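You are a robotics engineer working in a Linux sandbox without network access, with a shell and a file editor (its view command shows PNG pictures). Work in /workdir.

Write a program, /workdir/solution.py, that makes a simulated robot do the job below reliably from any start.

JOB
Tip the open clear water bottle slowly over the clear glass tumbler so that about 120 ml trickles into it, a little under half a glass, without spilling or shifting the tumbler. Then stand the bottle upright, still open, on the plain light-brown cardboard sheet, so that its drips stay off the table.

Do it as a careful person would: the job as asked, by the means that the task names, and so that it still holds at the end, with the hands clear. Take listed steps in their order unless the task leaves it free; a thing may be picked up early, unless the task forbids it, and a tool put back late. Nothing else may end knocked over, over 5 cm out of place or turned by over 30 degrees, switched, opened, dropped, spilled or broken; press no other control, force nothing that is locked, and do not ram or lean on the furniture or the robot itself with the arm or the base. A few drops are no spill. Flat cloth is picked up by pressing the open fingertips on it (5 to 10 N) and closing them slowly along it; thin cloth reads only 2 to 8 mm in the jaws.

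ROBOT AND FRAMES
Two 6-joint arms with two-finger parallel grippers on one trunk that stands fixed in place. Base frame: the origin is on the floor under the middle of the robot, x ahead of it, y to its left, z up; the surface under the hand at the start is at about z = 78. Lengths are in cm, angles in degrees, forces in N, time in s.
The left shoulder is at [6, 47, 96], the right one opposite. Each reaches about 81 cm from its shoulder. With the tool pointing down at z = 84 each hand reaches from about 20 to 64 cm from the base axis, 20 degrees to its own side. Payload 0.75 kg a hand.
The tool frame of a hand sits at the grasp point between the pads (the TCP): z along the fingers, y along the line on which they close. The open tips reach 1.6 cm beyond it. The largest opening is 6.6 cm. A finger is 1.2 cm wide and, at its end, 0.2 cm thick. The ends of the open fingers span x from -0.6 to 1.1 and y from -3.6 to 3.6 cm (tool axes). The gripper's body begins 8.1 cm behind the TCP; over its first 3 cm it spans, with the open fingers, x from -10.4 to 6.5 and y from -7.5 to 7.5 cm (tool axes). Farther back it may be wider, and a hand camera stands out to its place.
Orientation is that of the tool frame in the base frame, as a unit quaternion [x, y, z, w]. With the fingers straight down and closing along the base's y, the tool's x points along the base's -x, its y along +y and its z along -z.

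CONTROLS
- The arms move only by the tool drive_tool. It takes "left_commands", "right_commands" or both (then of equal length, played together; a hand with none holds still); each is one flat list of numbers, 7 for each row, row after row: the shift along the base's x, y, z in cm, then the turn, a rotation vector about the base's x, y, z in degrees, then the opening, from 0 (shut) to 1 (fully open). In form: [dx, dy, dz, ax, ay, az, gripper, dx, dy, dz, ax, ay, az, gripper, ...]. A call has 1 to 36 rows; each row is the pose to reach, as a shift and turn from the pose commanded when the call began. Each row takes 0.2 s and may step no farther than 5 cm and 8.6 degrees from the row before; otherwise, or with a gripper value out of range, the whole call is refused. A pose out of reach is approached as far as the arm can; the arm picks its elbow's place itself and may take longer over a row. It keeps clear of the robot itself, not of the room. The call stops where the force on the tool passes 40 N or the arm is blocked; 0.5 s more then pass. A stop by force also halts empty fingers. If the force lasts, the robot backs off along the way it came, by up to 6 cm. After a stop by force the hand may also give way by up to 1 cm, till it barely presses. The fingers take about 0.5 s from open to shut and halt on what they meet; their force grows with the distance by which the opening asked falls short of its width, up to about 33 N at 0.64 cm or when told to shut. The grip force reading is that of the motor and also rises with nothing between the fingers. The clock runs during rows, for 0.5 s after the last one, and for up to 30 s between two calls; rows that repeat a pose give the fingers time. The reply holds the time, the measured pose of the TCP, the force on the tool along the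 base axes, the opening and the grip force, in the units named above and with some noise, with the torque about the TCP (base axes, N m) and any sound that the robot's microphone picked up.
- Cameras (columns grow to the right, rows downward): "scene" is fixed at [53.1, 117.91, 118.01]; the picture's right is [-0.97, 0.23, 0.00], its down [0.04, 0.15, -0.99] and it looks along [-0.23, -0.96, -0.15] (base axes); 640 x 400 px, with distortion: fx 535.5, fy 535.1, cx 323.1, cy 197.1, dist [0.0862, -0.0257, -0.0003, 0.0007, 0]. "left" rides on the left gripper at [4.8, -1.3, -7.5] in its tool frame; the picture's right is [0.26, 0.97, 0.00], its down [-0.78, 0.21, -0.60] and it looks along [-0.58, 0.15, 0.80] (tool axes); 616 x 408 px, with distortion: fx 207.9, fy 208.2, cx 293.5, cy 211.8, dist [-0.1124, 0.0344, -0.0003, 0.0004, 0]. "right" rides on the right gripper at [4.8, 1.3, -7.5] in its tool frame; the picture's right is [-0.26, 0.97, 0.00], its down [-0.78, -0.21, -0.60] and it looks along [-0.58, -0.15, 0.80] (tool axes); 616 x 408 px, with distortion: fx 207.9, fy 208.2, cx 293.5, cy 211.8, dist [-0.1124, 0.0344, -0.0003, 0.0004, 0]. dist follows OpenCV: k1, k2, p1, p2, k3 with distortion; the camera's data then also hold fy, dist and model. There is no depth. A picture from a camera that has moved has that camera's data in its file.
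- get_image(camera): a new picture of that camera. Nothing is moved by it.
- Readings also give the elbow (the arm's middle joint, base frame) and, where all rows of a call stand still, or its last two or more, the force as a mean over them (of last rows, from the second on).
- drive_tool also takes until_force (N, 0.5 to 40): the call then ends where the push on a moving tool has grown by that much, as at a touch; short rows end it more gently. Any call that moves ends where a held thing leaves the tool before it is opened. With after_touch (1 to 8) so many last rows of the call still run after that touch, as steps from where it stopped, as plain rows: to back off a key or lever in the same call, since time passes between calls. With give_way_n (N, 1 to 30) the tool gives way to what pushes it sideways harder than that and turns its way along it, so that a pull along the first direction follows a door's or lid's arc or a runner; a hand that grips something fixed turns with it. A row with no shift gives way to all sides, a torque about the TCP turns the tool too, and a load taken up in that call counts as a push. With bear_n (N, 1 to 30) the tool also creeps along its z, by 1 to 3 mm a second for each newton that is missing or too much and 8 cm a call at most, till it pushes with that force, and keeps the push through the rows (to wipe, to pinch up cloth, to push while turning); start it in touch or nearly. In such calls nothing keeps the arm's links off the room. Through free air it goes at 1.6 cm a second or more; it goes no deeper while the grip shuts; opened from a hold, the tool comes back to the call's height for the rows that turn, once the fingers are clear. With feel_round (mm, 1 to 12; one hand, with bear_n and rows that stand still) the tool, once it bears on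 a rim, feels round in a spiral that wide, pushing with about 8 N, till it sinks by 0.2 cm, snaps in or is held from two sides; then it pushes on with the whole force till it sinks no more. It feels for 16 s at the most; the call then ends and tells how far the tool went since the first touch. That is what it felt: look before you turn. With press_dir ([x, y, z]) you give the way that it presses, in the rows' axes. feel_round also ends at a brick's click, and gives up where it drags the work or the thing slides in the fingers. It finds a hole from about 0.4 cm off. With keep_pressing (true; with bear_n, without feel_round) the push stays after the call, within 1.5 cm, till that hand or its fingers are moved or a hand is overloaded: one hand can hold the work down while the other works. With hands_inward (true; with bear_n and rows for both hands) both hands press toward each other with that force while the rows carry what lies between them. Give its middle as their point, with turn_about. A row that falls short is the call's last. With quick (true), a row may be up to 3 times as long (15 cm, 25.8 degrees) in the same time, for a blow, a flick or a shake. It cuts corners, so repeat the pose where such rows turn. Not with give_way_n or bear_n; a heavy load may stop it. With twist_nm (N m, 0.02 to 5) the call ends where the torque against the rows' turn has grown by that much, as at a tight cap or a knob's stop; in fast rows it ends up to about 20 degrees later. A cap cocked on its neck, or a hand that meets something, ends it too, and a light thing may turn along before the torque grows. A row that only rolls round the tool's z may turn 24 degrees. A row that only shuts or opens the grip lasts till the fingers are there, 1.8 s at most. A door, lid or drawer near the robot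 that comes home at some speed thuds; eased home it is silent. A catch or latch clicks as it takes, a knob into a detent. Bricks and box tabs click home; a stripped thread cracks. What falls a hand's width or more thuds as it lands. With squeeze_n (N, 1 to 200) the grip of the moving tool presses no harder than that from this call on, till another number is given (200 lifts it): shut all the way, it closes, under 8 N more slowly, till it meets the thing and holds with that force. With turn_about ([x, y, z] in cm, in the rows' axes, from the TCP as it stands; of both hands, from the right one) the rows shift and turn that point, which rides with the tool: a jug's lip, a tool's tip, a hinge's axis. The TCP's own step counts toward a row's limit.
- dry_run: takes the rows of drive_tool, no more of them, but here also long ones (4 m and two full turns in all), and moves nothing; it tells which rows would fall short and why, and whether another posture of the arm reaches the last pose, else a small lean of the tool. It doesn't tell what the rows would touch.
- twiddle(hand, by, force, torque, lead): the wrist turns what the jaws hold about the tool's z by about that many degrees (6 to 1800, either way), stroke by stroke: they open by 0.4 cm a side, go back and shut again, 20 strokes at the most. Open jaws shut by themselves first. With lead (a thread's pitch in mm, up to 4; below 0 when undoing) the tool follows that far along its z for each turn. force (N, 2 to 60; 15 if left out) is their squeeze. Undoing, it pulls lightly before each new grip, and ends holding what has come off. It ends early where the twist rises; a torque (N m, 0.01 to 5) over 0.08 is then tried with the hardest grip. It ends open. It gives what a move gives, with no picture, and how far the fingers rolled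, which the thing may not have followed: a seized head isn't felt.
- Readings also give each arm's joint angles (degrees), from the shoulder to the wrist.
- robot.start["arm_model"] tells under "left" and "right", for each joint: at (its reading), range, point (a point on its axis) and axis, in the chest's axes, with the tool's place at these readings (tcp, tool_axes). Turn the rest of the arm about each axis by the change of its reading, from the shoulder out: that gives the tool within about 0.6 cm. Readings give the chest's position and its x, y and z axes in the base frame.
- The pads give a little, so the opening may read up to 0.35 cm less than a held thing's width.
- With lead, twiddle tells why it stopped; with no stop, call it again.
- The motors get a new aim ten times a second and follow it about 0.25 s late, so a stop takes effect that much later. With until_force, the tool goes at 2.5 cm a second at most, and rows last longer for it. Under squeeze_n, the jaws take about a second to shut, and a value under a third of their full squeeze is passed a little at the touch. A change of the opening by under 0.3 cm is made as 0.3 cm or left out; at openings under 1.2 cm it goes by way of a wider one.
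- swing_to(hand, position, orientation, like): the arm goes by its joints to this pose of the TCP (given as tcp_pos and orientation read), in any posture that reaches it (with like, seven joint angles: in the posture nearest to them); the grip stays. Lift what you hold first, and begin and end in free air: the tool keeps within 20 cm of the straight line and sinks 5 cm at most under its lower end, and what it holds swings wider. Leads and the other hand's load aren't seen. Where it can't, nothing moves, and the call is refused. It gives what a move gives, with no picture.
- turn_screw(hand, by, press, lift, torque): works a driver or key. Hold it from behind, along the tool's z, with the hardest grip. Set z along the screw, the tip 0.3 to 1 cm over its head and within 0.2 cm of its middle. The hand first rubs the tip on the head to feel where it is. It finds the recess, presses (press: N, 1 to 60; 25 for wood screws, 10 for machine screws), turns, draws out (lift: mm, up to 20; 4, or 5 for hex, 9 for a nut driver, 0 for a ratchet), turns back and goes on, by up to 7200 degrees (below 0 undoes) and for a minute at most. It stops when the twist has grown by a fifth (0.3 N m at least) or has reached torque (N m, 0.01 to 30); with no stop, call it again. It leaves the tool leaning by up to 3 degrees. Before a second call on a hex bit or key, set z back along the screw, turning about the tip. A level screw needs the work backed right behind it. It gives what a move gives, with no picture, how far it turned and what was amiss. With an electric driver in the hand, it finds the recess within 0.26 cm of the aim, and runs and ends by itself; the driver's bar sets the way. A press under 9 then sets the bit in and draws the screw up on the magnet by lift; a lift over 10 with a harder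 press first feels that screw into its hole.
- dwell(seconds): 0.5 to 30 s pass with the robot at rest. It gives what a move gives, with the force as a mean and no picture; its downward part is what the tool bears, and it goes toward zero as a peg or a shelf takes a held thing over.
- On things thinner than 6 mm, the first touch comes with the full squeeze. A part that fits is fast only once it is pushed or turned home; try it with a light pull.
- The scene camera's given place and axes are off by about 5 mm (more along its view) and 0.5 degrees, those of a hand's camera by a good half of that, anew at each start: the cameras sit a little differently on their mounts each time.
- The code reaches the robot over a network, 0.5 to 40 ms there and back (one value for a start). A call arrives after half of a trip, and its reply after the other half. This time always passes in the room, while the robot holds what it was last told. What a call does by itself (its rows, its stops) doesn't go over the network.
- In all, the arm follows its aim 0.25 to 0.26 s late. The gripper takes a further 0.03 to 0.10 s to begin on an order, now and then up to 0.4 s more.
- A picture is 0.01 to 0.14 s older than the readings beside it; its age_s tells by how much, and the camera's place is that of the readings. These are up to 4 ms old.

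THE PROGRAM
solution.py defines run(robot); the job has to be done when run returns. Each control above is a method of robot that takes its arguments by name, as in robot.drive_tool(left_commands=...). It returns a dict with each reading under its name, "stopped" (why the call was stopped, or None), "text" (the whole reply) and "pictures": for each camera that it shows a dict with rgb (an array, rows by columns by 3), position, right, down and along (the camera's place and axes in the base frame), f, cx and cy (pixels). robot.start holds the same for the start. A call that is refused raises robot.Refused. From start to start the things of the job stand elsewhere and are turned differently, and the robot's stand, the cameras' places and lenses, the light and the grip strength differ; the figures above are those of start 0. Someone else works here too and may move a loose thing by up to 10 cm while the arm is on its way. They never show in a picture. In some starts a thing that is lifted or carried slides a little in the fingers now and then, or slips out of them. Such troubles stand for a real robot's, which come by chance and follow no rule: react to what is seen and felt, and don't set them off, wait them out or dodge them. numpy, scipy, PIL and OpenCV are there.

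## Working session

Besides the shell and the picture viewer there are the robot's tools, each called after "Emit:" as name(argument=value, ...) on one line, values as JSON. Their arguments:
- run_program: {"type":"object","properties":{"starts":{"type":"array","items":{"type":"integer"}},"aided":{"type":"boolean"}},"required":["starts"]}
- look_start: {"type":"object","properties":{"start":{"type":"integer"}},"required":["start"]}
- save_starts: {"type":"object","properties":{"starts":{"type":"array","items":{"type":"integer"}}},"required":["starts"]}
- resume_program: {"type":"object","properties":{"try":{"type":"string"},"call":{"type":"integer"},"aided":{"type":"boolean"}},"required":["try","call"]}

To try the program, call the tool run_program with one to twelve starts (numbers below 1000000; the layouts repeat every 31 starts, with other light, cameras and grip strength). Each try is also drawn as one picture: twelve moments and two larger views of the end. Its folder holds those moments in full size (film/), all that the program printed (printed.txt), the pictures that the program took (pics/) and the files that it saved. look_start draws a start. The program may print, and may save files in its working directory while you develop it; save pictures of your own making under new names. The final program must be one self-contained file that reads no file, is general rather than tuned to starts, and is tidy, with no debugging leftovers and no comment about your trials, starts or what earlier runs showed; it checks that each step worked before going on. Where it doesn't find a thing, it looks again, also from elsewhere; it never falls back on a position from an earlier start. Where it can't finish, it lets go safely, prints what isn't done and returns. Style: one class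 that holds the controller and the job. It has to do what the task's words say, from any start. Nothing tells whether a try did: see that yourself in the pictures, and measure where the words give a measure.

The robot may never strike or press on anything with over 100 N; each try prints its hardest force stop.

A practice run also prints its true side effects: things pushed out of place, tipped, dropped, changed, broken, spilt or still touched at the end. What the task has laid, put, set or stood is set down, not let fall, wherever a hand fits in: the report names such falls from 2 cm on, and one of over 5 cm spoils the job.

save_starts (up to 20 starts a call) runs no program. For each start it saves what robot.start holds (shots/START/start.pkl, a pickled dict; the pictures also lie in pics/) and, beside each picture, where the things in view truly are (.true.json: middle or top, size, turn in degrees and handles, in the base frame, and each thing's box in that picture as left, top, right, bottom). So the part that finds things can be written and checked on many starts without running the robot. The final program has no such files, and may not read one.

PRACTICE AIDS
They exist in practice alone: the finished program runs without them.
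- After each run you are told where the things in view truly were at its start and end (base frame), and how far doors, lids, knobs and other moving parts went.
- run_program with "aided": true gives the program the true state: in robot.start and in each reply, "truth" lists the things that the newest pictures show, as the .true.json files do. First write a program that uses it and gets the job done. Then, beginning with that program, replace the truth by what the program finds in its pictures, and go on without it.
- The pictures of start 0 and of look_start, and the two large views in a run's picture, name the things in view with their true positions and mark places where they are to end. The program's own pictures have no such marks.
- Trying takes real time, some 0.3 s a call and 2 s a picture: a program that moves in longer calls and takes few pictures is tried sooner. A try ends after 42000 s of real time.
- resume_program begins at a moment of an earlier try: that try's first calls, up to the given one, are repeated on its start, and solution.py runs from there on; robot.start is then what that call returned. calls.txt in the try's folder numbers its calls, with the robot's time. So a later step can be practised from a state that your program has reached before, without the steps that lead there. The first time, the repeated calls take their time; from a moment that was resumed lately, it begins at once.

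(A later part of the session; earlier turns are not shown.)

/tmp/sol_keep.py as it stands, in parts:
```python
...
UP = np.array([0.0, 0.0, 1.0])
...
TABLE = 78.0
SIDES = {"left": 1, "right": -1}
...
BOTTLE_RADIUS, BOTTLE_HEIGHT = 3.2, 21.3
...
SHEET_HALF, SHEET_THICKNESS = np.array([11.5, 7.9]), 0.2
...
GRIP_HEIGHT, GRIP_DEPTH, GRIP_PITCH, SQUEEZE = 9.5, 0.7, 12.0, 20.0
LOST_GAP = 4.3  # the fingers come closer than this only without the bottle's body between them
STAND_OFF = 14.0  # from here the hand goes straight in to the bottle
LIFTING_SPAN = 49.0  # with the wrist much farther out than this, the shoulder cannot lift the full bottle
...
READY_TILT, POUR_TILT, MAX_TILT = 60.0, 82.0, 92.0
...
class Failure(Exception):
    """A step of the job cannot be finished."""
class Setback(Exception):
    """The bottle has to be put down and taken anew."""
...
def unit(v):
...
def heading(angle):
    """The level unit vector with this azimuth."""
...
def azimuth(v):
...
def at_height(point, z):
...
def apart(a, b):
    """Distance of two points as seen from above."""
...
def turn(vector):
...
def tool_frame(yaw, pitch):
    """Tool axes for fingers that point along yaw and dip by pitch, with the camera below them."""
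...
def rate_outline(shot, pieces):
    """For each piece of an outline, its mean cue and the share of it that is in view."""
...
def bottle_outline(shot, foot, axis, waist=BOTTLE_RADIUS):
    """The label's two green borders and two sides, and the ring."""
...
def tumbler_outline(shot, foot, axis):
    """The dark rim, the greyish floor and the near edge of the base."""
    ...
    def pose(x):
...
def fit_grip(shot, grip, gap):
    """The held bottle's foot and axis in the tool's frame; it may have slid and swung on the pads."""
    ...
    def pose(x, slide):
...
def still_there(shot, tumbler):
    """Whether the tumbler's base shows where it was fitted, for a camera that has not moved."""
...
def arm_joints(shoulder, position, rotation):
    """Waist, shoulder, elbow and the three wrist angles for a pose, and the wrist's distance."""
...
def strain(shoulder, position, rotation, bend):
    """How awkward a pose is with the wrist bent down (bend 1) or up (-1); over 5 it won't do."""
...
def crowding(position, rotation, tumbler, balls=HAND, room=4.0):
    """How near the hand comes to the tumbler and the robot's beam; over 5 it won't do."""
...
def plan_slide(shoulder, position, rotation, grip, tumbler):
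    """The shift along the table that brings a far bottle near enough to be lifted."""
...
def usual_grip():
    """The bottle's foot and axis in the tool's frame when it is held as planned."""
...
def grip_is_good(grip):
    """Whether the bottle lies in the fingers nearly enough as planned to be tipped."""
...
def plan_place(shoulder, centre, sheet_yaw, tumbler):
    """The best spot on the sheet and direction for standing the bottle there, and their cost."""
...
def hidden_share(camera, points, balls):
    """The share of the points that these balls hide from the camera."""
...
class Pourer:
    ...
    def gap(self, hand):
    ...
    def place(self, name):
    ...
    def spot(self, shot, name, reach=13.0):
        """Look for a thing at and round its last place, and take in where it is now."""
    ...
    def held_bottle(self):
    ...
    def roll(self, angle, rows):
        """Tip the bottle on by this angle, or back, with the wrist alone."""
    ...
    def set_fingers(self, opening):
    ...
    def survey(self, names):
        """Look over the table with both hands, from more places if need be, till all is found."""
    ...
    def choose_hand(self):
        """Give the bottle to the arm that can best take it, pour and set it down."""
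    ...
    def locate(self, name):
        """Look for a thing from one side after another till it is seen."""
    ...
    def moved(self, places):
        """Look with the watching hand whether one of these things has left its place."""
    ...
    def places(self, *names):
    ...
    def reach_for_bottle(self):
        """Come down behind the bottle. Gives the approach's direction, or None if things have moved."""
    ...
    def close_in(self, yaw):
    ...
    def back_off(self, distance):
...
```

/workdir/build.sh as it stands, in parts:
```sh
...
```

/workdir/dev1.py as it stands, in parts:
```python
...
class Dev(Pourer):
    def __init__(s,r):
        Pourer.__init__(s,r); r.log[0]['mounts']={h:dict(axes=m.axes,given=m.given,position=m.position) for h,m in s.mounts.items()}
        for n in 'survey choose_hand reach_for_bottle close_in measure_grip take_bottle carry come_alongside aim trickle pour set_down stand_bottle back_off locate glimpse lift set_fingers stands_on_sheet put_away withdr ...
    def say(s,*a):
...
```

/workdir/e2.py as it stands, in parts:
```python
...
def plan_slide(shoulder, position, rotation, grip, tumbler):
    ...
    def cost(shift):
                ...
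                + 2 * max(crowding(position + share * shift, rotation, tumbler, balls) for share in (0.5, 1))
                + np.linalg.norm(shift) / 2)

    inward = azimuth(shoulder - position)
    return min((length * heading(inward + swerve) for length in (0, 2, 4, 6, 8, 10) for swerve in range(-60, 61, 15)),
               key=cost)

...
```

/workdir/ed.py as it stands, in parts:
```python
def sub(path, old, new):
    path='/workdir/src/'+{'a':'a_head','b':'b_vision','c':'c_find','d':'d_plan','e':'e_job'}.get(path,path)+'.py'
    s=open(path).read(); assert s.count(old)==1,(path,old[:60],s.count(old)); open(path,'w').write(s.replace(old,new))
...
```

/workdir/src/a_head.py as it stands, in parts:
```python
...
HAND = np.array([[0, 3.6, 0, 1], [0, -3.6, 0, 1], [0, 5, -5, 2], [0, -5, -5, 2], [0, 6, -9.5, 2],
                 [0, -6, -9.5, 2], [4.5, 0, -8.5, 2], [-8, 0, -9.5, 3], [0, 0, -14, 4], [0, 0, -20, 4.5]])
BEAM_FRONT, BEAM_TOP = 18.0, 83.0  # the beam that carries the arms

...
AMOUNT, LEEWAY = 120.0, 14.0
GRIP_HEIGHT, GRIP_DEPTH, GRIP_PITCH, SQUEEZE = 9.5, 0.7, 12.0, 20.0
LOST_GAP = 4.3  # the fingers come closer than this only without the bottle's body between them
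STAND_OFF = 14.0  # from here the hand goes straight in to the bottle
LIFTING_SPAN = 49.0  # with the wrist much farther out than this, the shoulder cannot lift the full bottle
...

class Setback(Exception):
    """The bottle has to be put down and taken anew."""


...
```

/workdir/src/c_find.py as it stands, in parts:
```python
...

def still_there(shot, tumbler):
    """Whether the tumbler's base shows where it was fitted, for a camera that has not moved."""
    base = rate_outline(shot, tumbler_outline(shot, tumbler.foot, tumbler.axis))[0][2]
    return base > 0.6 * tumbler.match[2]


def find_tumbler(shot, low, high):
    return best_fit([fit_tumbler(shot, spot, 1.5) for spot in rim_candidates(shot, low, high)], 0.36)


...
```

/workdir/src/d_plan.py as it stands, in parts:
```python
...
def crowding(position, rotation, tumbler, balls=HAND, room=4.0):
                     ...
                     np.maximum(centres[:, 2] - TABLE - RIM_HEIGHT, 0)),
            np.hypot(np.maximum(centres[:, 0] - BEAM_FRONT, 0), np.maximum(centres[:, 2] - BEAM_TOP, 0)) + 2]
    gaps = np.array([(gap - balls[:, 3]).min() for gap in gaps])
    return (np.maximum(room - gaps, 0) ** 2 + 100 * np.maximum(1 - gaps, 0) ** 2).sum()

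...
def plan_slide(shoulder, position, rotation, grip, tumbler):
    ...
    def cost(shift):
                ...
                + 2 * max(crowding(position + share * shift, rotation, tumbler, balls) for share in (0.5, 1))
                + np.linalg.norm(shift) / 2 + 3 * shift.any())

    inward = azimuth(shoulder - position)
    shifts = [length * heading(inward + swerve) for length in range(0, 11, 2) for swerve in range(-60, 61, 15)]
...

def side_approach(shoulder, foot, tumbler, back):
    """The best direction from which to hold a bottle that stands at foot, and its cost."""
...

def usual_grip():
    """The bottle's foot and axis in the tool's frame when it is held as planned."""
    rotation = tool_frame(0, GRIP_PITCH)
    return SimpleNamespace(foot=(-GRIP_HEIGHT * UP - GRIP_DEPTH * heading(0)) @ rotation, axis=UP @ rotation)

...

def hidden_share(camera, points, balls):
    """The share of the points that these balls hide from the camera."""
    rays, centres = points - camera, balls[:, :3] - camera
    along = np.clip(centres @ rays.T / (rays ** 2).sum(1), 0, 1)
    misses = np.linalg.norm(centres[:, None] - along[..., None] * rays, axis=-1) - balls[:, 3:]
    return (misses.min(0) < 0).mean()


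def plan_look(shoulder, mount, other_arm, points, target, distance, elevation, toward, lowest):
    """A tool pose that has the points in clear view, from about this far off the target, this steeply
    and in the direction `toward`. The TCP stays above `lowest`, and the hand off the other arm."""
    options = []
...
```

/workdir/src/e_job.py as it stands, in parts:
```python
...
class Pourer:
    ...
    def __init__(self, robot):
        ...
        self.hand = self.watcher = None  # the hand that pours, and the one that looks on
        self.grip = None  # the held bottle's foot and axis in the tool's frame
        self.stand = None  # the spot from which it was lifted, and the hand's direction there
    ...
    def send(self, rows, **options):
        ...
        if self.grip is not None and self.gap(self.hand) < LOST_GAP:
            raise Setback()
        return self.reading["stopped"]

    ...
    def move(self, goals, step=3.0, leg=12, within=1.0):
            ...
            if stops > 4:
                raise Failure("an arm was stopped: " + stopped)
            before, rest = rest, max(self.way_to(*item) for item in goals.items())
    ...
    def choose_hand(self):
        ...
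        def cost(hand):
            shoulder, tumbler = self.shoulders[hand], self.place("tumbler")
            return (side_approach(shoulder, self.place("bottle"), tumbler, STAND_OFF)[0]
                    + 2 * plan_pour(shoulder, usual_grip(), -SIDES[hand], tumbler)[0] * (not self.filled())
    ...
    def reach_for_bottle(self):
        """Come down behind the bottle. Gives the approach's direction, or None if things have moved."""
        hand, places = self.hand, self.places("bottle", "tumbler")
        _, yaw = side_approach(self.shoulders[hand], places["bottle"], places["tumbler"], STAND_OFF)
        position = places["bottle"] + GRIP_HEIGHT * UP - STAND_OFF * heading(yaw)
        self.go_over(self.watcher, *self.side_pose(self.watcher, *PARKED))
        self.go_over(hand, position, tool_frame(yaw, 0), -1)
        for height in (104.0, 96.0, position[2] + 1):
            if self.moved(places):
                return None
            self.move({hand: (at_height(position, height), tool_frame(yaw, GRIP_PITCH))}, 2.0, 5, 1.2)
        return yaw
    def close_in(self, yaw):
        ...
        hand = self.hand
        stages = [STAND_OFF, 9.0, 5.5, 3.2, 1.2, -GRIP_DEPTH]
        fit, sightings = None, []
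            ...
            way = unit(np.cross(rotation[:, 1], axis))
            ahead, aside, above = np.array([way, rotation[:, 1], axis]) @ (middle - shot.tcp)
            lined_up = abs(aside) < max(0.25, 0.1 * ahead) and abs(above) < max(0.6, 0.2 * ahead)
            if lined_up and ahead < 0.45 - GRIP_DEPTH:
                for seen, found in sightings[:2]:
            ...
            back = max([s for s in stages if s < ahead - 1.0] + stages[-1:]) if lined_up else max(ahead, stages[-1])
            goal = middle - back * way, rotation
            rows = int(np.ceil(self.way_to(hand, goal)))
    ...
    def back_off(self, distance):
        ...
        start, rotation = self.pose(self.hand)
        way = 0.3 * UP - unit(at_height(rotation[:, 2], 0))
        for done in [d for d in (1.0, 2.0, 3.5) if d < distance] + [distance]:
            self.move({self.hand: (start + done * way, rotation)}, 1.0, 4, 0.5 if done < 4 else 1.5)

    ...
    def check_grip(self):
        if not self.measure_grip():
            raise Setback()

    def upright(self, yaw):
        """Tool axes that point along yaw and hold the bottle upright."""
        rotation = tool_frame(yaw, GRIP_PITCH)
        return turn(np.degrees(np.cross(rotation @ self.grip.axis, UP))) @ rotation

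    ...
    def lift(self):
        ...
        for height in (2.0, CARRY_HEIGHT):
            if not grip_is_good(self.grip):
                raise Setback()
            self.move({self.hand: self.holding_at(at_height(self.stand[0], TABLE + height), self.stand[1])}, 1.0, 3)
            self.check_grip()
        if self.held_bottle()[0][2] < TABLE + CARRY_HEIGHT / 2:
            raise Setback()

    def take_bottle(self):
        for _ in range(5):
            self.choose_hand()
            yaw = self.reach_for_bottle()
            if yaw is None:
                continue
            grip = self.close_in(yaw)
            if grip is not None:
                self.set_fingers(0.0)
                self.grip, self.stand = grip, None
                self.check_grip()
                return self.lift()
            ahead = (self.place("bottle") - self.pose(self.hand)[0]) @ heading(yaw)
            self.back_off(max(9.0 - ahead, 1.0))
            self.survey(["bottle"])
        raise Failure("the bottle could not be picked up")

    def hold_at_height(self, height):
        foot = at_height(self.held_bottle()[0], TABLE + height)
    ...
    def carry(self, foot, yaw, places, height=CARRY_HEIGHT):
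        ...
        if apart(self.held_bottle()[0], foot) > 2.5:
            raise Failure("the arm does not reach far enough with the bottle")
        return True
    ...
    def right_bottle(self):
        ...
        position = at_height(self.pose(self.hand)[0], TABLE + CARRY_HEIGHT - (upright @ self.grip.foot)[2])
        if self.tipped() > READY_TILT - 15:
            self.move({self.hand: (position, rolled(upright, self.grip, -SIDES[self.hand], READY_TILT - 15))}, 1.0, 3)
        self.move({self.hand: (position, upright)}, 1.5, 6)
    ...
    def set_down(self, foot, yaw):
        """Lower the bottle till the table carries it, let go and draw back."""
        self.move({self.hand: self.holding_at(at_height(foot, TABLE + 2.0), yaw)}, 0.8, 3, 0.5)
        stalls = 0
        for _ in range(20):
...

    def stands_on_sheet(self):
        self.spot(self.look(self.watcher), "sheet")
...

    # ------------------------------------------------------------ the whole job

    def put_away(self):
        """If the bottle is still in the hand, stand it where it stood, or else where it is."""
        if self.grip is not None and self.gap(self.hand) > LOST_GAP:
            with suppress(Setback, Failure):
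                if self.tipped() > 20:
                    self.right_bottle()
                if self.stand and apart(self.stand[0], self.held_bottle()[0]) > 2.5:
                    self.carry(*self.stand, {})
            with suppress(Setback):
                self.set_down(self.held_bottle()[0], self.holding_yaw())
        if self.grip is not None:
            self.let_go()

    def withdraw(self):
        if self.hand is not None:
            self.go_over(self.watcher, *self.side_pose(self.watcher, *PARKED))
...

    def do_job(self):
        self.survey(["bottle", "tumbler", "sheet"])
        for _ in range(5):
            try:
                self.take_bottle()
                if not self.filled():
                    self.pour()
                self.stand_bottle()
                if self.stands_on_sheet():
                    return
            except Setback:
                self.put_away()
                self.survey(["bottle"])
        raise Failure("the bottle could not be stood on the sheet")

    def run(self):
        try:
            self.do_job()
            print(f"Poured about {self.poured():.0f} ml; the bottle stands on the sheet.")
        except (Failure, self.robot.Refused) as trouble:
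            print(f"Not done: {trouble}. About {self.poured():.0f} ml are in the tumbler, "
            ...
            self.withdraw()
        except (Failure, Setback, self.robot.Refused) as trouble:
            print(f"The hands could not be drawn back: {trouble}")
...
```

```bash
cd /workdir && cp -r src src_v2 && python3 - <<'EOF'
import sys; sys.path.insert(0,'/workdir')
from ed import *
sub('a','''[0, -6, -9.5, 2], [4.5, 0, -8.5, 2], [-8, 0, -9.5, 3], [0, 0, -14, 4], [0, 0, -20, 4.5]])
BEAM_FRONT, BEAM_TOP = 18.0, 83.0''','''[0, -6, -9.5, 2], [5.1, 1.5, -7.5, 1.6], [5.1, -1.5, -7.5, 1.6], [-8, 0, -9.5, 3],
                 [0, 0, -14, 4], [0, 0, -20, 4.5]])
BEAM_FRONT, BEAM_TOP = 18.0, 83.3''')
sub('a','''STAND_OFF = 14.0  # from here the hand goes straight in to the bottle''','''STAND_OFF, SLOPE = 14.0, 0.3  # from this far the hand goes in to the bottle, and this steeply down''')
sub('a','''class Setback(Exception):
    """The bottle has to be put down and taken anew."""''','''class Setback(Failure):
    """The bottle has to be taken anew."""''')
sub('d','''np.maximum(centres[:, 2] - BEAM_TOP, 0)) + 2]
    gaps = np.array([(gap - balls[:, 3]).min() for gap in gaps])''','''np.maximum(centres[:, 2] - BEAM_TOP, 0))]
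    gaps = np.array([(gap - balls[:, 3]).min() for gap in gaps]) * [1, room / 2]''')
cut('d','def side_approach','def usual_grip','''def behind(point, way, distance):
    """The place on the hand's sloping way to a point that lies this far before it."""
    return point - distance * way + SLOPE * max(distance, 0) * UP


def side_approach(shoulder, foot, tumbler, back, tried=()):
    """The cost of the best direction from which to hold a bottle that stands at foot, and that direction."""
    def cost(yaw):
        rotation = tool_frame(yaw, GRIP_PITCH)
        spots = [behind(foot + GRIP_HEIGHT * UP, heading(yaw), d) for d in np.linspace(-GRIP_DEPTH, back, 5)]
        return (max(strain(shoulder, p, rotation, -1) for p in spots)
                + max(crowding(p, rotation, tumbler) for p in spots) + ((yaw - radial) / 70) ** 2
                + sum(3 * np.exp(-((yaw - other) / 25) ** 2) for other in tried))

    radial = azimuth(foot - shoulder)
    return min((cost(yaw), yaw) for yaw in radial + np.arange(-80, 81, 10))


''')
cut('d','def hidden_share','def plan_look','''def hidden_share(camera, points, balls):
    """The share of the points that these balls hide from the camera; those behind the beam count thrice."""
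    rays, centres = points - camera, balls[:, :3] - camera
    along = np.clip(centres @ rays.T / (rays ** 2).sum(1), 0, 1)
    misses = np.linalg.norm(centres[:, None] - along[..., None] * rays, axis=-1) - balls[:, 3:]
    low = points[:, 2] < BEAM_TOP
    crossing = camera[0] + rays[low, 0] * (BEAM_TOP - camera[2]) / rays[low, 2]
    return ((misses.min(0) < 0).sum() + 3 * (crossing < BEAM_FRONT + 1).sum()) / len(points)


''')
cut('c','def still_there','def find_tumbler','''def still_there(shot, tumbler):
    """Whether the tumbler's base, or else its rim, shows where it was fitted by a camera that has not moved."""
    part = 2 if tumbler.match[2] > 0.25 else 0
    return rate_outline(shot, tumbler_outline(shot, tumbler.foot, tumbler.axis))[0][part] > 0.6 * tumbler.match[part]


''')
sub('e','''        self.grip = None  # the held''','''        self.tried = {hand: [] for hand in SIDES}  # directions from which the bottle could not be taken
        self.grip = None  # the held''')
sub('e','''            raise Setback()
        return self.reading["stopped"]''','''            raise Setback("the bottle has left the fingers")
        return self.reading["stopped"]''')
sub('e','raise Failure("an arm was stopped: " + stopped)','raise Setback("an arm was stopped")')
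sub('e','''self.place("bottle"), tumbler, STAND_OFF)[0]''','''self.place("bottle"), tumbler, STAND_OFF, self.tried[hand])[0]''')
sub('e','''places["tumbler"], STAND_OFF)
        position = places["bottle"] + GRIP_HEIGHT * UP - STAND_OFF * heading(yaw)''','''places["tumbler"], STAND_OFF, self.tried[hand])
        position = behind(places["bottle"] + GRIP_HEIGHT * UP, heading(yaw), STAND_OFF)''')
sub('e','for height in (104.0, 96.0, position[2] + 1):','for height in (105.0, 98.0, position[2] + 0.5):')
sub('e','''            ahead, aside, above = np.array([way, rotation[:, 1], axis]) @ (middle - shot.tcp)
''','''            ahead = way @ (middle - shot.tcp)
            aside, above = np.array([rotation[:, 1], axis]) @ (behind(middle, way, ahead) - shot.tcp)
''')
sub('e','goal = middle - back * way, rotation','goal = behind(middle, way, back), rotation')
sub('e','''        way = 0.3 * UP - unit(at_height(rotation[:, 2], 0))
''','''        way = unit(at_height(rotation[:, 2], 0))
''')
sub('e','(start + done * way, rotation)','(behind(start, way, done), rotation)')
sub('e','''        if not self.measure_grip():
            raise Setback()
''','''        if not self.measure_grip():
            raise Setback("the bottle does not show in the fingers")

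    def require_good_grip(self):
        if not grip_is_good(self.grip):
            raise Setback("the bottle has slid in the fingers")
''')
sub('e','''            if not grip_is_good(self.grip):
                raise Setback()
            self.move''','''            self.require_good_grip()
            self.move''')
sub('e','''CARRY_HEIGHT / 2:
            raise Setback()''','''CARRY_HEIGHT / 2:
            raise Setback("the bottle could not be lifted")''')
sub('e','''        if not grip_is_good(self.grip):
            raise Setback()
        self.hold_at''','''        self.require_good_grip()
        self.hold_at''')
sub('e','''            self.measure_grip()
            shot = self.look(self.watcher)''','''            self.measure_grip()
            self.require_good_grip()
            shot = self.look(self.watcher)''')
cut('e','    def take_bottle','    def hold_at_height','''    def take_bottle(self):
        self.choose_hand()
        yaw = self.reach_for_bottle()
        grip = self.close_in(yaw)
        if grip is None:
            self.tried[self.hand].append(yaw)
            ahead = (self.place("bottle") - self.pose(self.hand)[0]) @ heading(yaw)
            self.back_off(max(9.0 - ahead, 1.0))
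            raise Setback("the fingers could not be brought round the bottle")
        self.set_fingers(0.0)
        self.grip, self.stand = grip, None
        self.check_grip()
        self.lift()

''')
sub('e','''Gives the approach's direction, or None if things have moved."""''','''Gives the approach's direction."""''')
sub('e','''            if self.moved(places):
                return None
            self.move({hand: (at_height''','''            if self.moved(places):
                raise Setback("things have been moved")
            self.move({hand: (at_height''')
sub('e','''        if self.tipped() > READY_TILT - 15:
            self.move''','''        position += plan_slide(self.shoulders[self.hand], position, upright, self.grip, self.place("tumbler"))
        if self.tipped() > READY_TILT - 15:
            self.move''')
sub('e','''        self.move({self.hand: self.holding_at(at_height(foot, TABLE + 2.0), yaw)}, 0.8, 3, 0.5)
''','''        with suppress(Setback):
            self.move({self.hand: self.holding_at(at_height(foot, TABLE + 2.0), yaw)}, 0.8, 3, 0.5)
''')
cut('e','    def stands_on_sheet','    # ------------------------------------------------------------ the whole job','''    def on_sheet(self):
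        self.spot(self.look(self.watcher), "sheet")
        offset = (self.place("bottle") - self.place("sheet")) @ turn(self.sheet_yaw * UP)[:, :2]
        return (np.abs(offset) < SHEET_HALF - BOTTLE_RADIUS + 0.3).all()

''')
cut('e','    def put_away','    def withdraw','''    def put_away(self):
        """If the bottle is still in the hand, stand it where it stood, or else where it is."""
        if self.grip is not None and self.gap(self.hand) > LOST_GAP:
            with suppress(Failure):
                if self.tipped() > 20:
                    self.right_bottle()
                if self.stand and apart(self.stand[0], self.held_bottle()[0]) > 2.5:
                    self.carry(*self.stand, {})
            with suppress(Setback):
                self.set_down(self.held_bottle()[0], self.holding_yaw())
        if self.grip is not None:
            with suppress(Setback):
                self.let_go()

''')
cut('e','    def do_job','    def run','''    def do_job(self):
        self.survey(["bottle", "tumbler", "sheet"])
        for _ in range(8):
            try:
                self.take_bottle()
                if not self.filled():
                    self.pour()
                self.stand_bottle()
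                self.locate("bottle")
            except Setback as setback:
                print(f"Starting anew: {setback}.")
                self.put_away()
                self.survey(["bottle"])
            if self.filled() and self.on_sheet():
                return
        raise Failure("too many setbacks")

''')
sub('e','except (Failure, Setback, self.robot.Refused) as trouble:','except (Failure, self.robot.Refused) as trouble:')
EOF
sed -i 's/stands_on_sheet/on_sheet/' dev1.py; python3 t33.py; cat > dev4.py <<'EOF'
def job(r):
    global GRIP_DEPTH,SQUEEZE
    P=Dev(r); P.survey(["bottle", "tumbler", "sheet"])
    for depth,sq in ((0.7,20),(0.0,20),(-0.5,20),(0.7,27),(0.0,27),(0.7,20)):
        GRIP_DEPTH,SQUEEZE=depth,sq; out=[]
        def note():
            u=usual_grip(); m=P.grip.foot+9.5*P.grip.axis; out.append(f"{P.gap(P.hand)}/{m[0]:.1f},{m[2]:.1f}/{np.degrees(np.cross(u.axis,P.grip.axis))[1]:.0f}")
        try:
            P.take_bottle(); note()
            a=P.stand; _,foot,yaw=plan_place(P.shoulders[P.hand],P.place('sheet'),P.sheet_yaw,P.place('tumbler'))
            foot=a[0]+.7*(foot-a[0]); yaw=a[1]+.7*(yaw-a[1])
            for k in range(2):
                P.carry(foot,yaw,{}); P.roll(45,6); P.roll(-45,6); P.carry(*a,{}); note()
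        except Setback as e: out.append(str(e))
        print(depth,sq,' '.join(out)); P.put_away(); P.survey(['bottle'])
EOF
./build.sh dev1.py dev4.py
```

```text
0 l c 1 0 4 span 40 sl0 26 56 | 2^ gap 5.3 sp 41 | 2^ gap 4.4 sp 57
1 l c 0 0 6 span 48 sl0 41 55 | 3 gap 4.1 sp 47 | 3 gap 5.7 sp 55
2 r c 8 0 2 span 56 sl8 49 25 | 0 gap 5.3 sp 49 | 0 gap 5.8 sp 48
3 r c 0 0 3 span 43 sl0 48 24 | 0 gap 5.3 sp 48 | 0 gap 5.5 sp 47
4 l c 1 0 4 span 36 sl0 46 55 | 2 gap 5.3 sp 46 | 2 gap 4.9 sp 55
5 l c 1 0 0 span 51 sl2 28 49 | 2^ gap 4.1 sp 50 | 3 gap 5.3 sp 49
6 r c 0 0 1 span 49 sl0 48 26 | 0 gap 5.3 sp 48 | 0 gap 5.6 sp 48
7 r c 0 0 3 span 41 sl0 47 23 | 0 gap 5.3 sp 47 | 0 gap 5.5 sp 46
8 l c 0 0 0 span 40 sl0 43 49 | 3 gap 5.3 sp 43 | 2 gap 5.3 sp 49
9 l c 2 0 1 span 54 sl4 48 50 | 2 gap 4.8 sp 49 | 2 gap 5.2 sp 50
10 r c 0 0 3 span 40 sl0 50 24 | 0 gap 5.3 sp 50 | 0 gap 5.8 sp 48
11 r c 0 0 1 span 38 sl0 49 25 | 0 gap 4.9 sp 49 | 0 gap 5.8 sp 48
12 l c 0 0 1 span 35 sl0 49 53 | 1 gap 4.8 sp 49 | 2 gap 5.4 sp 53
13 l c 2 0 4 span 38 sl0 30 54 | 0 gap 5.3 sp 36 | 2^ gap 4.6 sp 55
14 r c 0 0 0 span 47 sl0 48 29 | 0 gap 5.3 sp 48 | 0 gap 5.3 sp 47
15 r c 0 0 2 span 40 sl0 49 25 | 0 gap 5.3 sp 49 | 0 gap 5.8 sp 48
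16 l c 8 0 5 span 52 sl6 41 55 | 3 gap 4.3 sp 47 | 2 gap 5.2 sp 55
17 l c 1 0 3 span 35 sl0 39 55 | 2 gap 5.3 sp 39 | 2 gap 5.0 sp 55
18 l c 0 0 4 span 50 sl0 44 55 | 3 gap 5.0 sp 49 | 2 gap 4.9 sp 55
19 l c 5 0 0 span 40 sl10 26 45 | 3 gap 4.8 sp 38 | 3 gap 5.0 sp 45
20 r c 0 0 8 span 46 sl0 44 19 | 0 gap 5.3 sp 44 | 0 gap 5.5 sp 43
21 l c 1 0 6 span 34 sl0 41 55 | 2 gap 4.8 sp 41 | 3 gap 5.6 sp 55
22 r c 0 0 2 span 49 sl0 46 26 | 0 gap 5.3 sp 48 | 0 gap 5.5 sp 45
23 l c 4 0 0 span 57 sl8 29 51 | 2^ gap 4.9 sp 50 | 3 gap 5.0 sp 51
24 r c 0 2 0 span 47 sl0 51 30 | 1 gap 4.6 sp 51 | 0 gap 5.6 sp 50
25 l c 0 0 0 span 46 sl0 26 47 | 0 gap 5.1 sp 45 | 2^ gap 5.3 sp 48
26 l c 2 0 5 span 32 sl0 27 56 | 3 gap 5.3 sp 31 | 3 gap 5.2 sp 56
27 r c 0 0 9 span 36 sl0 50 19 | 0 gap 5.3 sp 50 | 0 gap 5.8 sp 48
28 r c 0 1 0 span 46 sl0 50 29 | 0 gap 5.3 sp 50 | 0 gap 5.8 sp 49
29 l c 5 0 2 span 29 sl0 30 54 | 3 gap 5.3 sp 30 | 3 gap 5.2 sp 54
30 l c 0 0 7 span 37 sl0 36 56 | 3 gap 5.3 sp 36 | 3 gap 5.6 sp 56
0.7140693664550781
1620 solution.py
```

```bash
cd /workdir && python3 - <<'EOF'
import sys; sys.path.insert(0,'/workdir')
from ed import *
sub('d','''                + np.linalg.norm(shift) / 2 + 3 * shift.any())

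''','''                + np.linalg.norm(shift) / 2)

    if arm_joints(shoulder, position, rotation)[1] < LIFTING_SPAN + 1.8:
        return np.zeros(3)
''')
EOF
python3 t33.py | grep -v sl0; ./build.sh dev1.py dev4.py
```

```text
2 r c 8 0 2 span 56 sl8 49 25 | 0 gap 5.3 sp 49 | 0 gap 5.8 sp 48
5 l c 1 0 0 span 51 sl2 28 49 | 2^ gap 4.1 sp 50 | 3 gap 5.3 sp 49
9 l c 2 0 1 span 54 sl4 48 50 | 2 gap 4.8 sp 49 | 2 gap 5.2 sp 50
16 l c 8 0 5 span 52 sl6 41 55 | 3 gap 4.3 sp 47 | 2 gap 5.2 sp 55
23 l c 4 0 0 span 57 sl8 29 51 | 2^ gap 4.9 sp 50 | 3 gap 5.0 sp 51
0.7131452560424805
1622 solution.py
```

Emit:
run_program(starts=[4,17,11], aided=true)

```text
start 4: the program ran to its end; ended at 564 s after 583 calls; force stops 0; side effects: none; picture: runs/023_start4/film.png
truly, at the start (base frame, cm): water bottle middle [31.0, 2.3, 88.6], turned -110.0 degrees; tumbler middle [53.0, 9.1, 82.6], turned -8.0 degrees; packing board middle [34.8, -25.2, 78.1], turned 138.0 degrees; kitchen scale tare button middle [54.4, -27.5, 79.9], slid to -0.0 (shut 0.0, open 0.2); index card middle [55.5, -40.0, 78.0], turned -85.0 degrees; kitchen scale middle [63.0, -22.0, 78.9], turned -90.0 degrees
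truly, at the end (base frame, cm): water bottle middle [29.2, 4.2, 88.6], turned -72.0 degrees; tumbler middle [53.0, 9.1, 82.6], turned -8.0 degrees; packing board middle [34.8, -25.2, 78.1], turned 138.0 degrees; kitchen scale tare button middle [54.4, -27.5, 79.9], slid to -0.0 (shut 0.0, open 0.2)
truly, parts that move: kitchen scale tare button slides from 0 (shut) to 2 (open) mm: -0 at the start, -0 to -0 on the way, -0 at the end; poetry book cover turns from 0 (shut) to 180 (open) degrees: -0 at the start, -0 to -0 on the way, -0 at the end; middle table drawer slides from 0 (shut) to 330 (open) mm: 0 at the start, 0 to 0 on the way, 0 at the end; left table drawer slides from 0 (shut) to 330 (open) mm: 0 at the start, 0 to 0 on the way, 0 at the end
0.7 20 5.34/0.1,-0.8/-1 5.33/0.1,-0.8/-1 5.26/0.5,-1.0/-5
0.0 20 5.62/-0.0,-0.0/-1 5.62/0.2,-0.1/-4 5.62/0.8,0.1/-10
-0.5 20 5.78/-0.0,0.7/-1 5.78/-0.0,0.7/-1 5.78/-0.0,0.7/-1
0.7 27 5.3/0.0,-0.6/-1 5.26/0.3,-0.8/-4 5.22/0.9,-0.9/-9
0.0 27 the bottle could not be lifted
0.7 20 5.38/0.0,-0.8/-1 5.31/0.4,-1.0/-2 5.23/0.5,-1.2/-2

start 17: the program ran to its end; ended at 583 s after 613 calls; force stops 0; side effects: none; picture: runs/023_start17/film.png
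truly, at the start (base frame, cm): water bottle middle [27.8, 1.7, 88.6], turned 157.0 degrees; tumbler middle [48.5, 15.0, 82.6], turned 18.0 degrees; packing board middle [32.4, -23.7, 78.1], turned -178.0 degrees; kitchen scale tare button middle [49.4, -27.5, 79.9], slid to -0.0 (shut 0.0, open 0.2); lid middle [58.0, 0.0, 78.6], turned -90.0 degrees; kitchen scale middle [58.0, -22.0, 78.9], turned -90.0 degrees; middle table drawer middle [39.8, -7.5, 65.7], slid to 0.0 (shut 0.0, open 33.0)
truly, at the end (base frame, cm): water bottle middle [26.7, 4.3, 88.6], turned -154.0 degrees; tumbler middle [48.5, 15.0, 82.6], turned 18.0 degrees; packing board middle [32.4, -23.7, 78.1], turned -178.0 degrees; kitchen scale tare button middle [49.4, -27.5, 79.9], slid to -0.0 (shut 0.0, open 0.2)
truly, parts that move: kitchen scale tare button slides from 0 (shut) to 2 (open) mm: -0 at the start, -0 to -0 on the way, -0 at the end; middle table drawer slides from 0 (shut) to 330 (open) mm: 0 at the start, 0 to 0 on the way, 0 at the end; poetry book cover turns from 0 (shut) to 180 (open) degrees: -0 at the start, -0 to -0 on the way, -0 at the end; left table drawer slides from 0 (shut) to 330 (open) mm: 0 at the start, 0 to 0 on the way, 0 at the end
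0.7 20 the bottle could not be lifted
0.0 20 5.59/-0.2,0.0/-1 5.59/-0.2,0.0/-1 5.5/0.3,-0.2/-2
-0.5 20 5.74/-0.2,0.9/-1 5.74/-0.2,0.9/-1 5.65/-0.0,0.8/-1
0.7 27 5.35/-0.1,-0.5/-0 5.3/0.2,-0.8/-2 5.26/0.8,-0.9/-7
0.0 27 5.59/-0.2,0.1/-1 5.59/-0.2,0.1/-1 5.59/-0.2,0.1/-1
0.7 20 5.39/-0.0,-0.7/-3 5.28/0.7,-1.0/-6 5.06/2.0,-1.2/-9

start 11: the program ran to its end; ended at 550 s after 557 calls; force stops 0; side effects: none; picture: runs/023_start11/film.png
truly, at the start (base frame, cm): water bottle middle [25.2, 4.7, 88.6], turned 20.0 degrees; tumbler middle [25.8, 19.9, 82.6], turned -82.0 degrees; packing board middle [30.9, -15.7, 78.1], turned -98.0 degrees; kitchen scale tare button middle [49.4, -27.5, 79.9], slid to -0.0 (shut 0.0, open 0.2); poetry book cover middle [58.0, 36.6, 81.1], turned to -0.0 degrees (shut 0.0, open 180.0); lid middle [58.0, 0.0, 78.6], turned -90.0 degrees; book middle [58.0, 36.2, 79.5], turned -90.0 degrees
truly, at the end (base frame, cm): water bottle middle [23.9, 0.8, 88.6], turned 115.0 degrees; tumbler middle [25.8, 19.9, 82.6], turned -82.0 degrees; packing board middle [30.9, -15.7, 78.1], turned -98.0 degrees; kitchen scale tare button middle [49.4, -27.5, 79.9], slid to -0.0 (shut 0.0, open 0.2); spray bottle trigger middle [76.7, -11.6, 100.5], turned to -0.0 degrees (shut 0.0, open 20.0); kitchen scale middle [58.0, -22.0, 78.9], turned -90.0 degrees; poetry book cover middle [58.0, 36.6, 81.1], turned to -0.0 degrees (shut 0.0, open 180.0); book middle [58.0, 36.2, 79.5], turned -90.0 degrees; lid middle [58.0, 0.0, 78.6], turned -90.0 degrees; index card middle [50.5, -40.0, 78.0], turned -85.0 degrees; spray bottle middle [78.0, -15.0, 91.5], turned -70.0 degrees; index card middle [60.5, -39.5, 78.0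], turned -93.0 degrees
truly, parts that move: kitchen scale tare button slides from 0 (shut) to 2 (open) mm: -0 at the start, -0 to -0 on the way, -0 at the end; poetry book cover turns from 0 (shut) to 180 (open) degrees: -0 at the start, -0 to -0 on the way, -0 at the end; spray bottle trigger turns from 0 (shut) to 20 (open) degrees: -0 at the start, -0 to -0 on the way, -0 at the end; middle table drawer slides from 0 (shut) to 330 (open) mm: 0 at the start, 0 to 0 on the way, 0 at the end
0.7 20 5.37/0.2,-0.6/-1 5.29/0.5,-0.7/-4 5.29/0.6,-0.8/-6
0.0 20 5.55/0.1,0.0/-1 5.55/0.1,0.0/-1 5.55/0.1,0.0/-1
-0.5 20 5.62/0.3,0.5/-2 5.62/0.3,0.5/-2 5.59/1.0,0.6/-4
0.7 27 5.18/0.1,-0.7/-1 5.18/0.1,-0.7/-1 5.0/0.5,-0.9/-5
0.0 27 the bottle could not be lifted
0.7 20 5.03/0.3,-0.9/2 4.92/0.6,-1.2/-2 the bottle does not show in the fingers
```

```bash
cd /workdir && for s in 4 17 11; do grep -B4 -A3 -m1 'lift RAISED' runs/023_start$s/say.txt | cut -c1-190; echo; done; grep -B3 -A3 'not show' runs/023_start11/say.txt | cut -c1-190 | head -12
```

```text
[445 426.0] set_fingers  -> None left
[446 426.0] measure_grip  -> True left gap 5.54 grip [-0.   0.   0.1] [-0.  0.  0.] mid [29.5  2.9 88.7] tilt 0.0 q 0.39 TRUE [29.8, 3.1, 88.7] 0
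[450 429.7] measure_grip  -> True left gap 5.47 grip [2.3 0.  0.4] [-0. -3.  1.] mid [29.2  3.1 88.7] tilt 3.5 q 0.40 TRUE [29.5, 3.3, 88.8] 3
[453 432.3] measure_grip  -> True left gap 4.35 grip [6.  0.  0.3] [ 0.  4. -0.] mid [29.1  4.2 89.4] tilt 7.8 q 0.28 TRUE [29.5, 3.4, 88.7] 3
[453 432.3] lift RAISED Setback the bottle could not be lifted
[453 432.3] take_bottle RAISED Setback the bottle could not be lifted
[454 435.0] STOP ['left'] stopped in row 4 (left hand): the held thing left the tool; the commanded pose is now the measured one
[454 435.0] carry RAISED Setback the bottle has left the fingers

[33 32.6] set_fingers  -> None left
[34 32.6] measure_grip  -> True left gap 5.39 grip [-0.3  0.3 -0.8] [-0. -0.  1.] mid [27.7  0.7 88.9] tilt 1.0 q 0.39 TRUE [27.9, 1.7, 88.7] 0
[38 36.5] measure_grip  -> True left gap 5.39 grip [ 1.7  0.3 -0.4] [-0. -3.  1.] mid [27.7  0.8 89. ] tilt 3.0 q 0.50 TRUE [27.9, 1.8, 88.7] 3
[41 39.6] measure_grip  -> True left gap 5.32 grip [4.5 0.1 0.4] [-0. -6.  0.] mid [27.   1.2 90.1] tilt 2.6 q 0.31 TRUE [27.4, 2.2, 90.0] 2
[41 39.6] lift RAISED Setback the bottle could not be lifted
[41 39.6] take_bottle RAISED Setback the bottle could not be lifted
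[55 54.2] set_fingers  -> None left
[63 63.0] back_off  -> None left

[415 405.0] set_fingers  -> None right
[416 405.0] measure_grip  -> True right gap 5.22 grip [-0.  -0.2  0.1] [-0.  0.  1.] mid [25.2  1.7 88.5] tilt 0.2 q 0.34 TRUE [25.2, 2.0, 88.7] 0
[420 408.8] measure_grip  -> True right gap 5.22 grip [-0.  -0.2  0.1] [-0. -1.  1.] mid [25.2  1.5 90. ] tilt 0.8 q 0.37 TRUE [25.3, 1.8, 90.1] 1
[422 410.6] measure_grip  -> True right gap 5.22 grip [ 3.1 -0.1  0.7] [-1.  3.  2.] mid [25.2  1.6 90. ] tilt 4.3 q 0.21 TRUE [25.1, 1.8, 88.7] 1
[422 410.6] lift RAISED Setback the bottle could not be lifted
[422 410.6] take_bottle RAISED Setback the bottle could not be lifted
[432 421.4] set_fingers  -> None right
[439 429.2] back_off  -> None right

[502 492.4] measure_grip  -> True right gap 4.92 grip [ 0.6 -0.4 -1.2] [ 0. -2. -1.] mid [29.  -8.6 93.8] tilt 0.5 q 0.34 TRUE [28.8, -8.0, 93.9] 2
[503 492.4] carry  -> True right
[507 498.5] measure_grip  -> False right gap 4.77 grip [ 0.6 -0.4 -1.2] [ 0. -2. -1.] mid [27.3 -5.2 95.2] tilt 1.2 q 0.34 TRUE [27.1, -5.4, 94.4] 7
[507 498.5] carry RAISED Setback the bottle does not show in the fingers
[511 503.0] measure_grip  -> False right gap 4.77 grip [ 0.6 -0.4 -1.2] [ 0. -2. -1.] mid [24.9  1.3 93.4] tilt 0.3 q 0.34 TRUE [24.6, 0.9, 92.7] 6
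[511 503.0] carry RAISED Setback the bottle does not show in the fingers
[520 513.0] set_fingers  -> None right
[527 520.6] back_off  -> None right
[527 520.6] set_down  -> None right
```

```bash
cd /workdir && cat > t43.py <<'EOF'
from vis import *
import sys
ims=[]
for a in sys.argv[1:]:
    name,i=a.split(':'); i=int(i); r=Run(name); sh=r.shot(i); d=r.log[i]; g=SimpleNamespace(foot=d['grip'][0],axis=d['grip'][1]); gap=d['last'][sh.hand+'_finger_gap']
    f=fit_grip(sh,g,gap); u=f or g; o=bottle_outline(sh,sh.tcp+sh.tool@u.foot,sh.tool@u.axis,(gap/2+3.2)/2)
    print(a,gap,f and round(f.quality,2),u.foot+9.5*u.axis,np.degrees(np.cross(usual_grip().axis,u.axis)),rate_outline(sh,o))
    ims.append(draw(sh,o,.8,txt=a))
grid(ims,2)
EOF
python3 t43.py 023_start11:502 023_start11:507 020_start4:233 020_start4:245
```

```text
023_start11:502 4.92 0.34 [ 0.6  -0.4  -1.19] [ 0.2  -1.79 -0.95] (array([0.64, 0.43, 0.1 , 0.65, 0.19], dtype=float32), array([1.  , 0.7 , 0.38, 0.38, 0.78]))
023_start11:507 4.77 None [ 0.6  -0.4  -1.19] [ 0.2  -1.79 -0.95] (array([0.08, 0.06, 0.08, 0.09, 0.05], dtype=float32), array([1.  , 0.7 , 0.38, 0.38, 0.78]))
020_start4:233 5.14 0.33 [ 1.42  0.19 -1.53] [  0.07 -17.78  -0.35] (array([0.78, 0.68, 0.17, 0.43, 0.  ]), array([1.  , 0.47, 0.58, 0.5 , 0.  ]))
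020_start4:245 5.06 0.25 [ 1.88  0.2  -2.1 ] [  0.05 -26.01  -0.23] (array([0.76, 0.65, 0.29, 0.39, 0.  ]), array([0.47, 0.37, 0.71, 0.58, 0.  ]))
```

View /workdir/view/a.png

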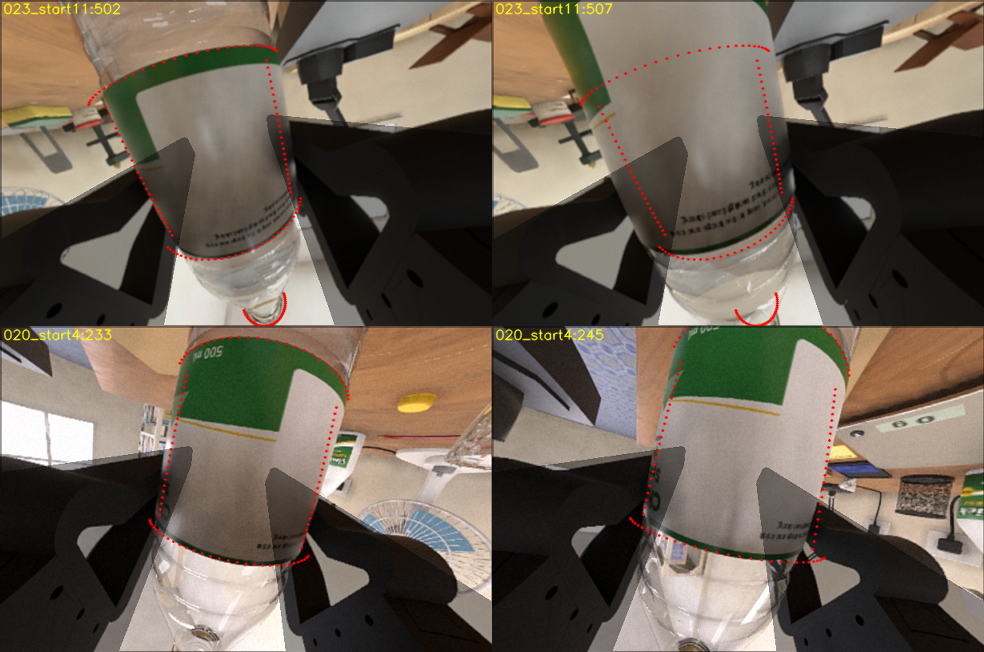

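```bash
cd /workdir && grep -n GRIP_DEPTH src/* && python3 - <<'EOF'
import sys; sys.path.insert(0,'/workdir')
from ed import *
sub('a','GRIP_HEIGHT, GRIP_DEPTH, GRIP_PITCH, SQUEEZE = 9.5, 0.7, 12.0, 20.0\n','GRIP_HEIGHT, GRIP_PITCH, SQUEEZE = 9.5, 12.0, 20.0\nGRIP_AHEAD = 0.1  # of the bottle\'s axis from the TCP; held deeper, it creeps into the hand\n')
sub('d','np.linspace(-GRIP_DEPTH, back, 5)','np.linspace(GRIP_AHEAD, back, 5)')
sub('d','-GRIP_HEIGHT * UP - GRIP_DEPTH * heading(0)','GRIP_AHEAD * heading(0) - GRIP_HEIGHT * UP')
sub('e','[STAND_OFF, 9.0, 5.5, 3.2, 1.2, -GRIP_DEPTH]','[STAND_OFF, 9.0, 5.5, 3.4, 1.7, GRIP_AHEAD]')
sub('e','ahead < 0.45 - GRIP_DEPTH','ahead < GRIP_AHEAD + 0.5')
sub('e','raise Failure("the arm does not reach far enough with the bottle")','raise Setback("the arm does not reach far enough with the bottle")')
EOF
sed -i 's/GRIP_DEPTH/(-GRIP_AHEAD)/g' t33.py; python3 t33.py | awk '$4+$5+$6>7'; ./build.sh dev1.py
```

```text
src/a_head.py:49:GRIP_HEIGHT, GRIP_DEPTH, GRIP_PITCH, SQUEEZE = 9.5, 0.7, 12.0, 20.0
src/d_plan.py:75:        spots = [behind(foot + GRIP_HEIGHT * UP, heading(yaw), d) for d in np.linspace(-GRIP_DEPTH, back, 5)]
src/d_plan.py:87:    return SimpleNamespace(foot=(-GRIP_HEIGHT * UP - GRIP_DEPTH * heading(0)) @ rotation, axis=UP @ rotation)
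src/e_job.py:304:        stages = [STAND_OFF, 9.0, 5.5, 3.2, 1.2, -GRIP_DEPTH]
src/e_job.py:320:            if lined_up and ahead < 0.45 - GRIP_DEPTH:
2 r c 6 0 2 span 55 sl8 48 24 | 0 gap 5.5 sp 48 | 0 gap 6.0 sp 47
16 l c 7 0 5 span 51 sl4 41 56 | 3 gap 4.3 sp 48 | 3 gap 5.3 sp 56
20 r c 0 0 8 span 43 sl0 43 19 | 0 gap 5.5 sp 43 | 0 gap 5.6 sp 42
27 r c 0 0 9 span 36 sl0 49 19 | 0 gap 5.5 sp 49 | 0 gap 5.8 sp 48
1608 solution.py
```

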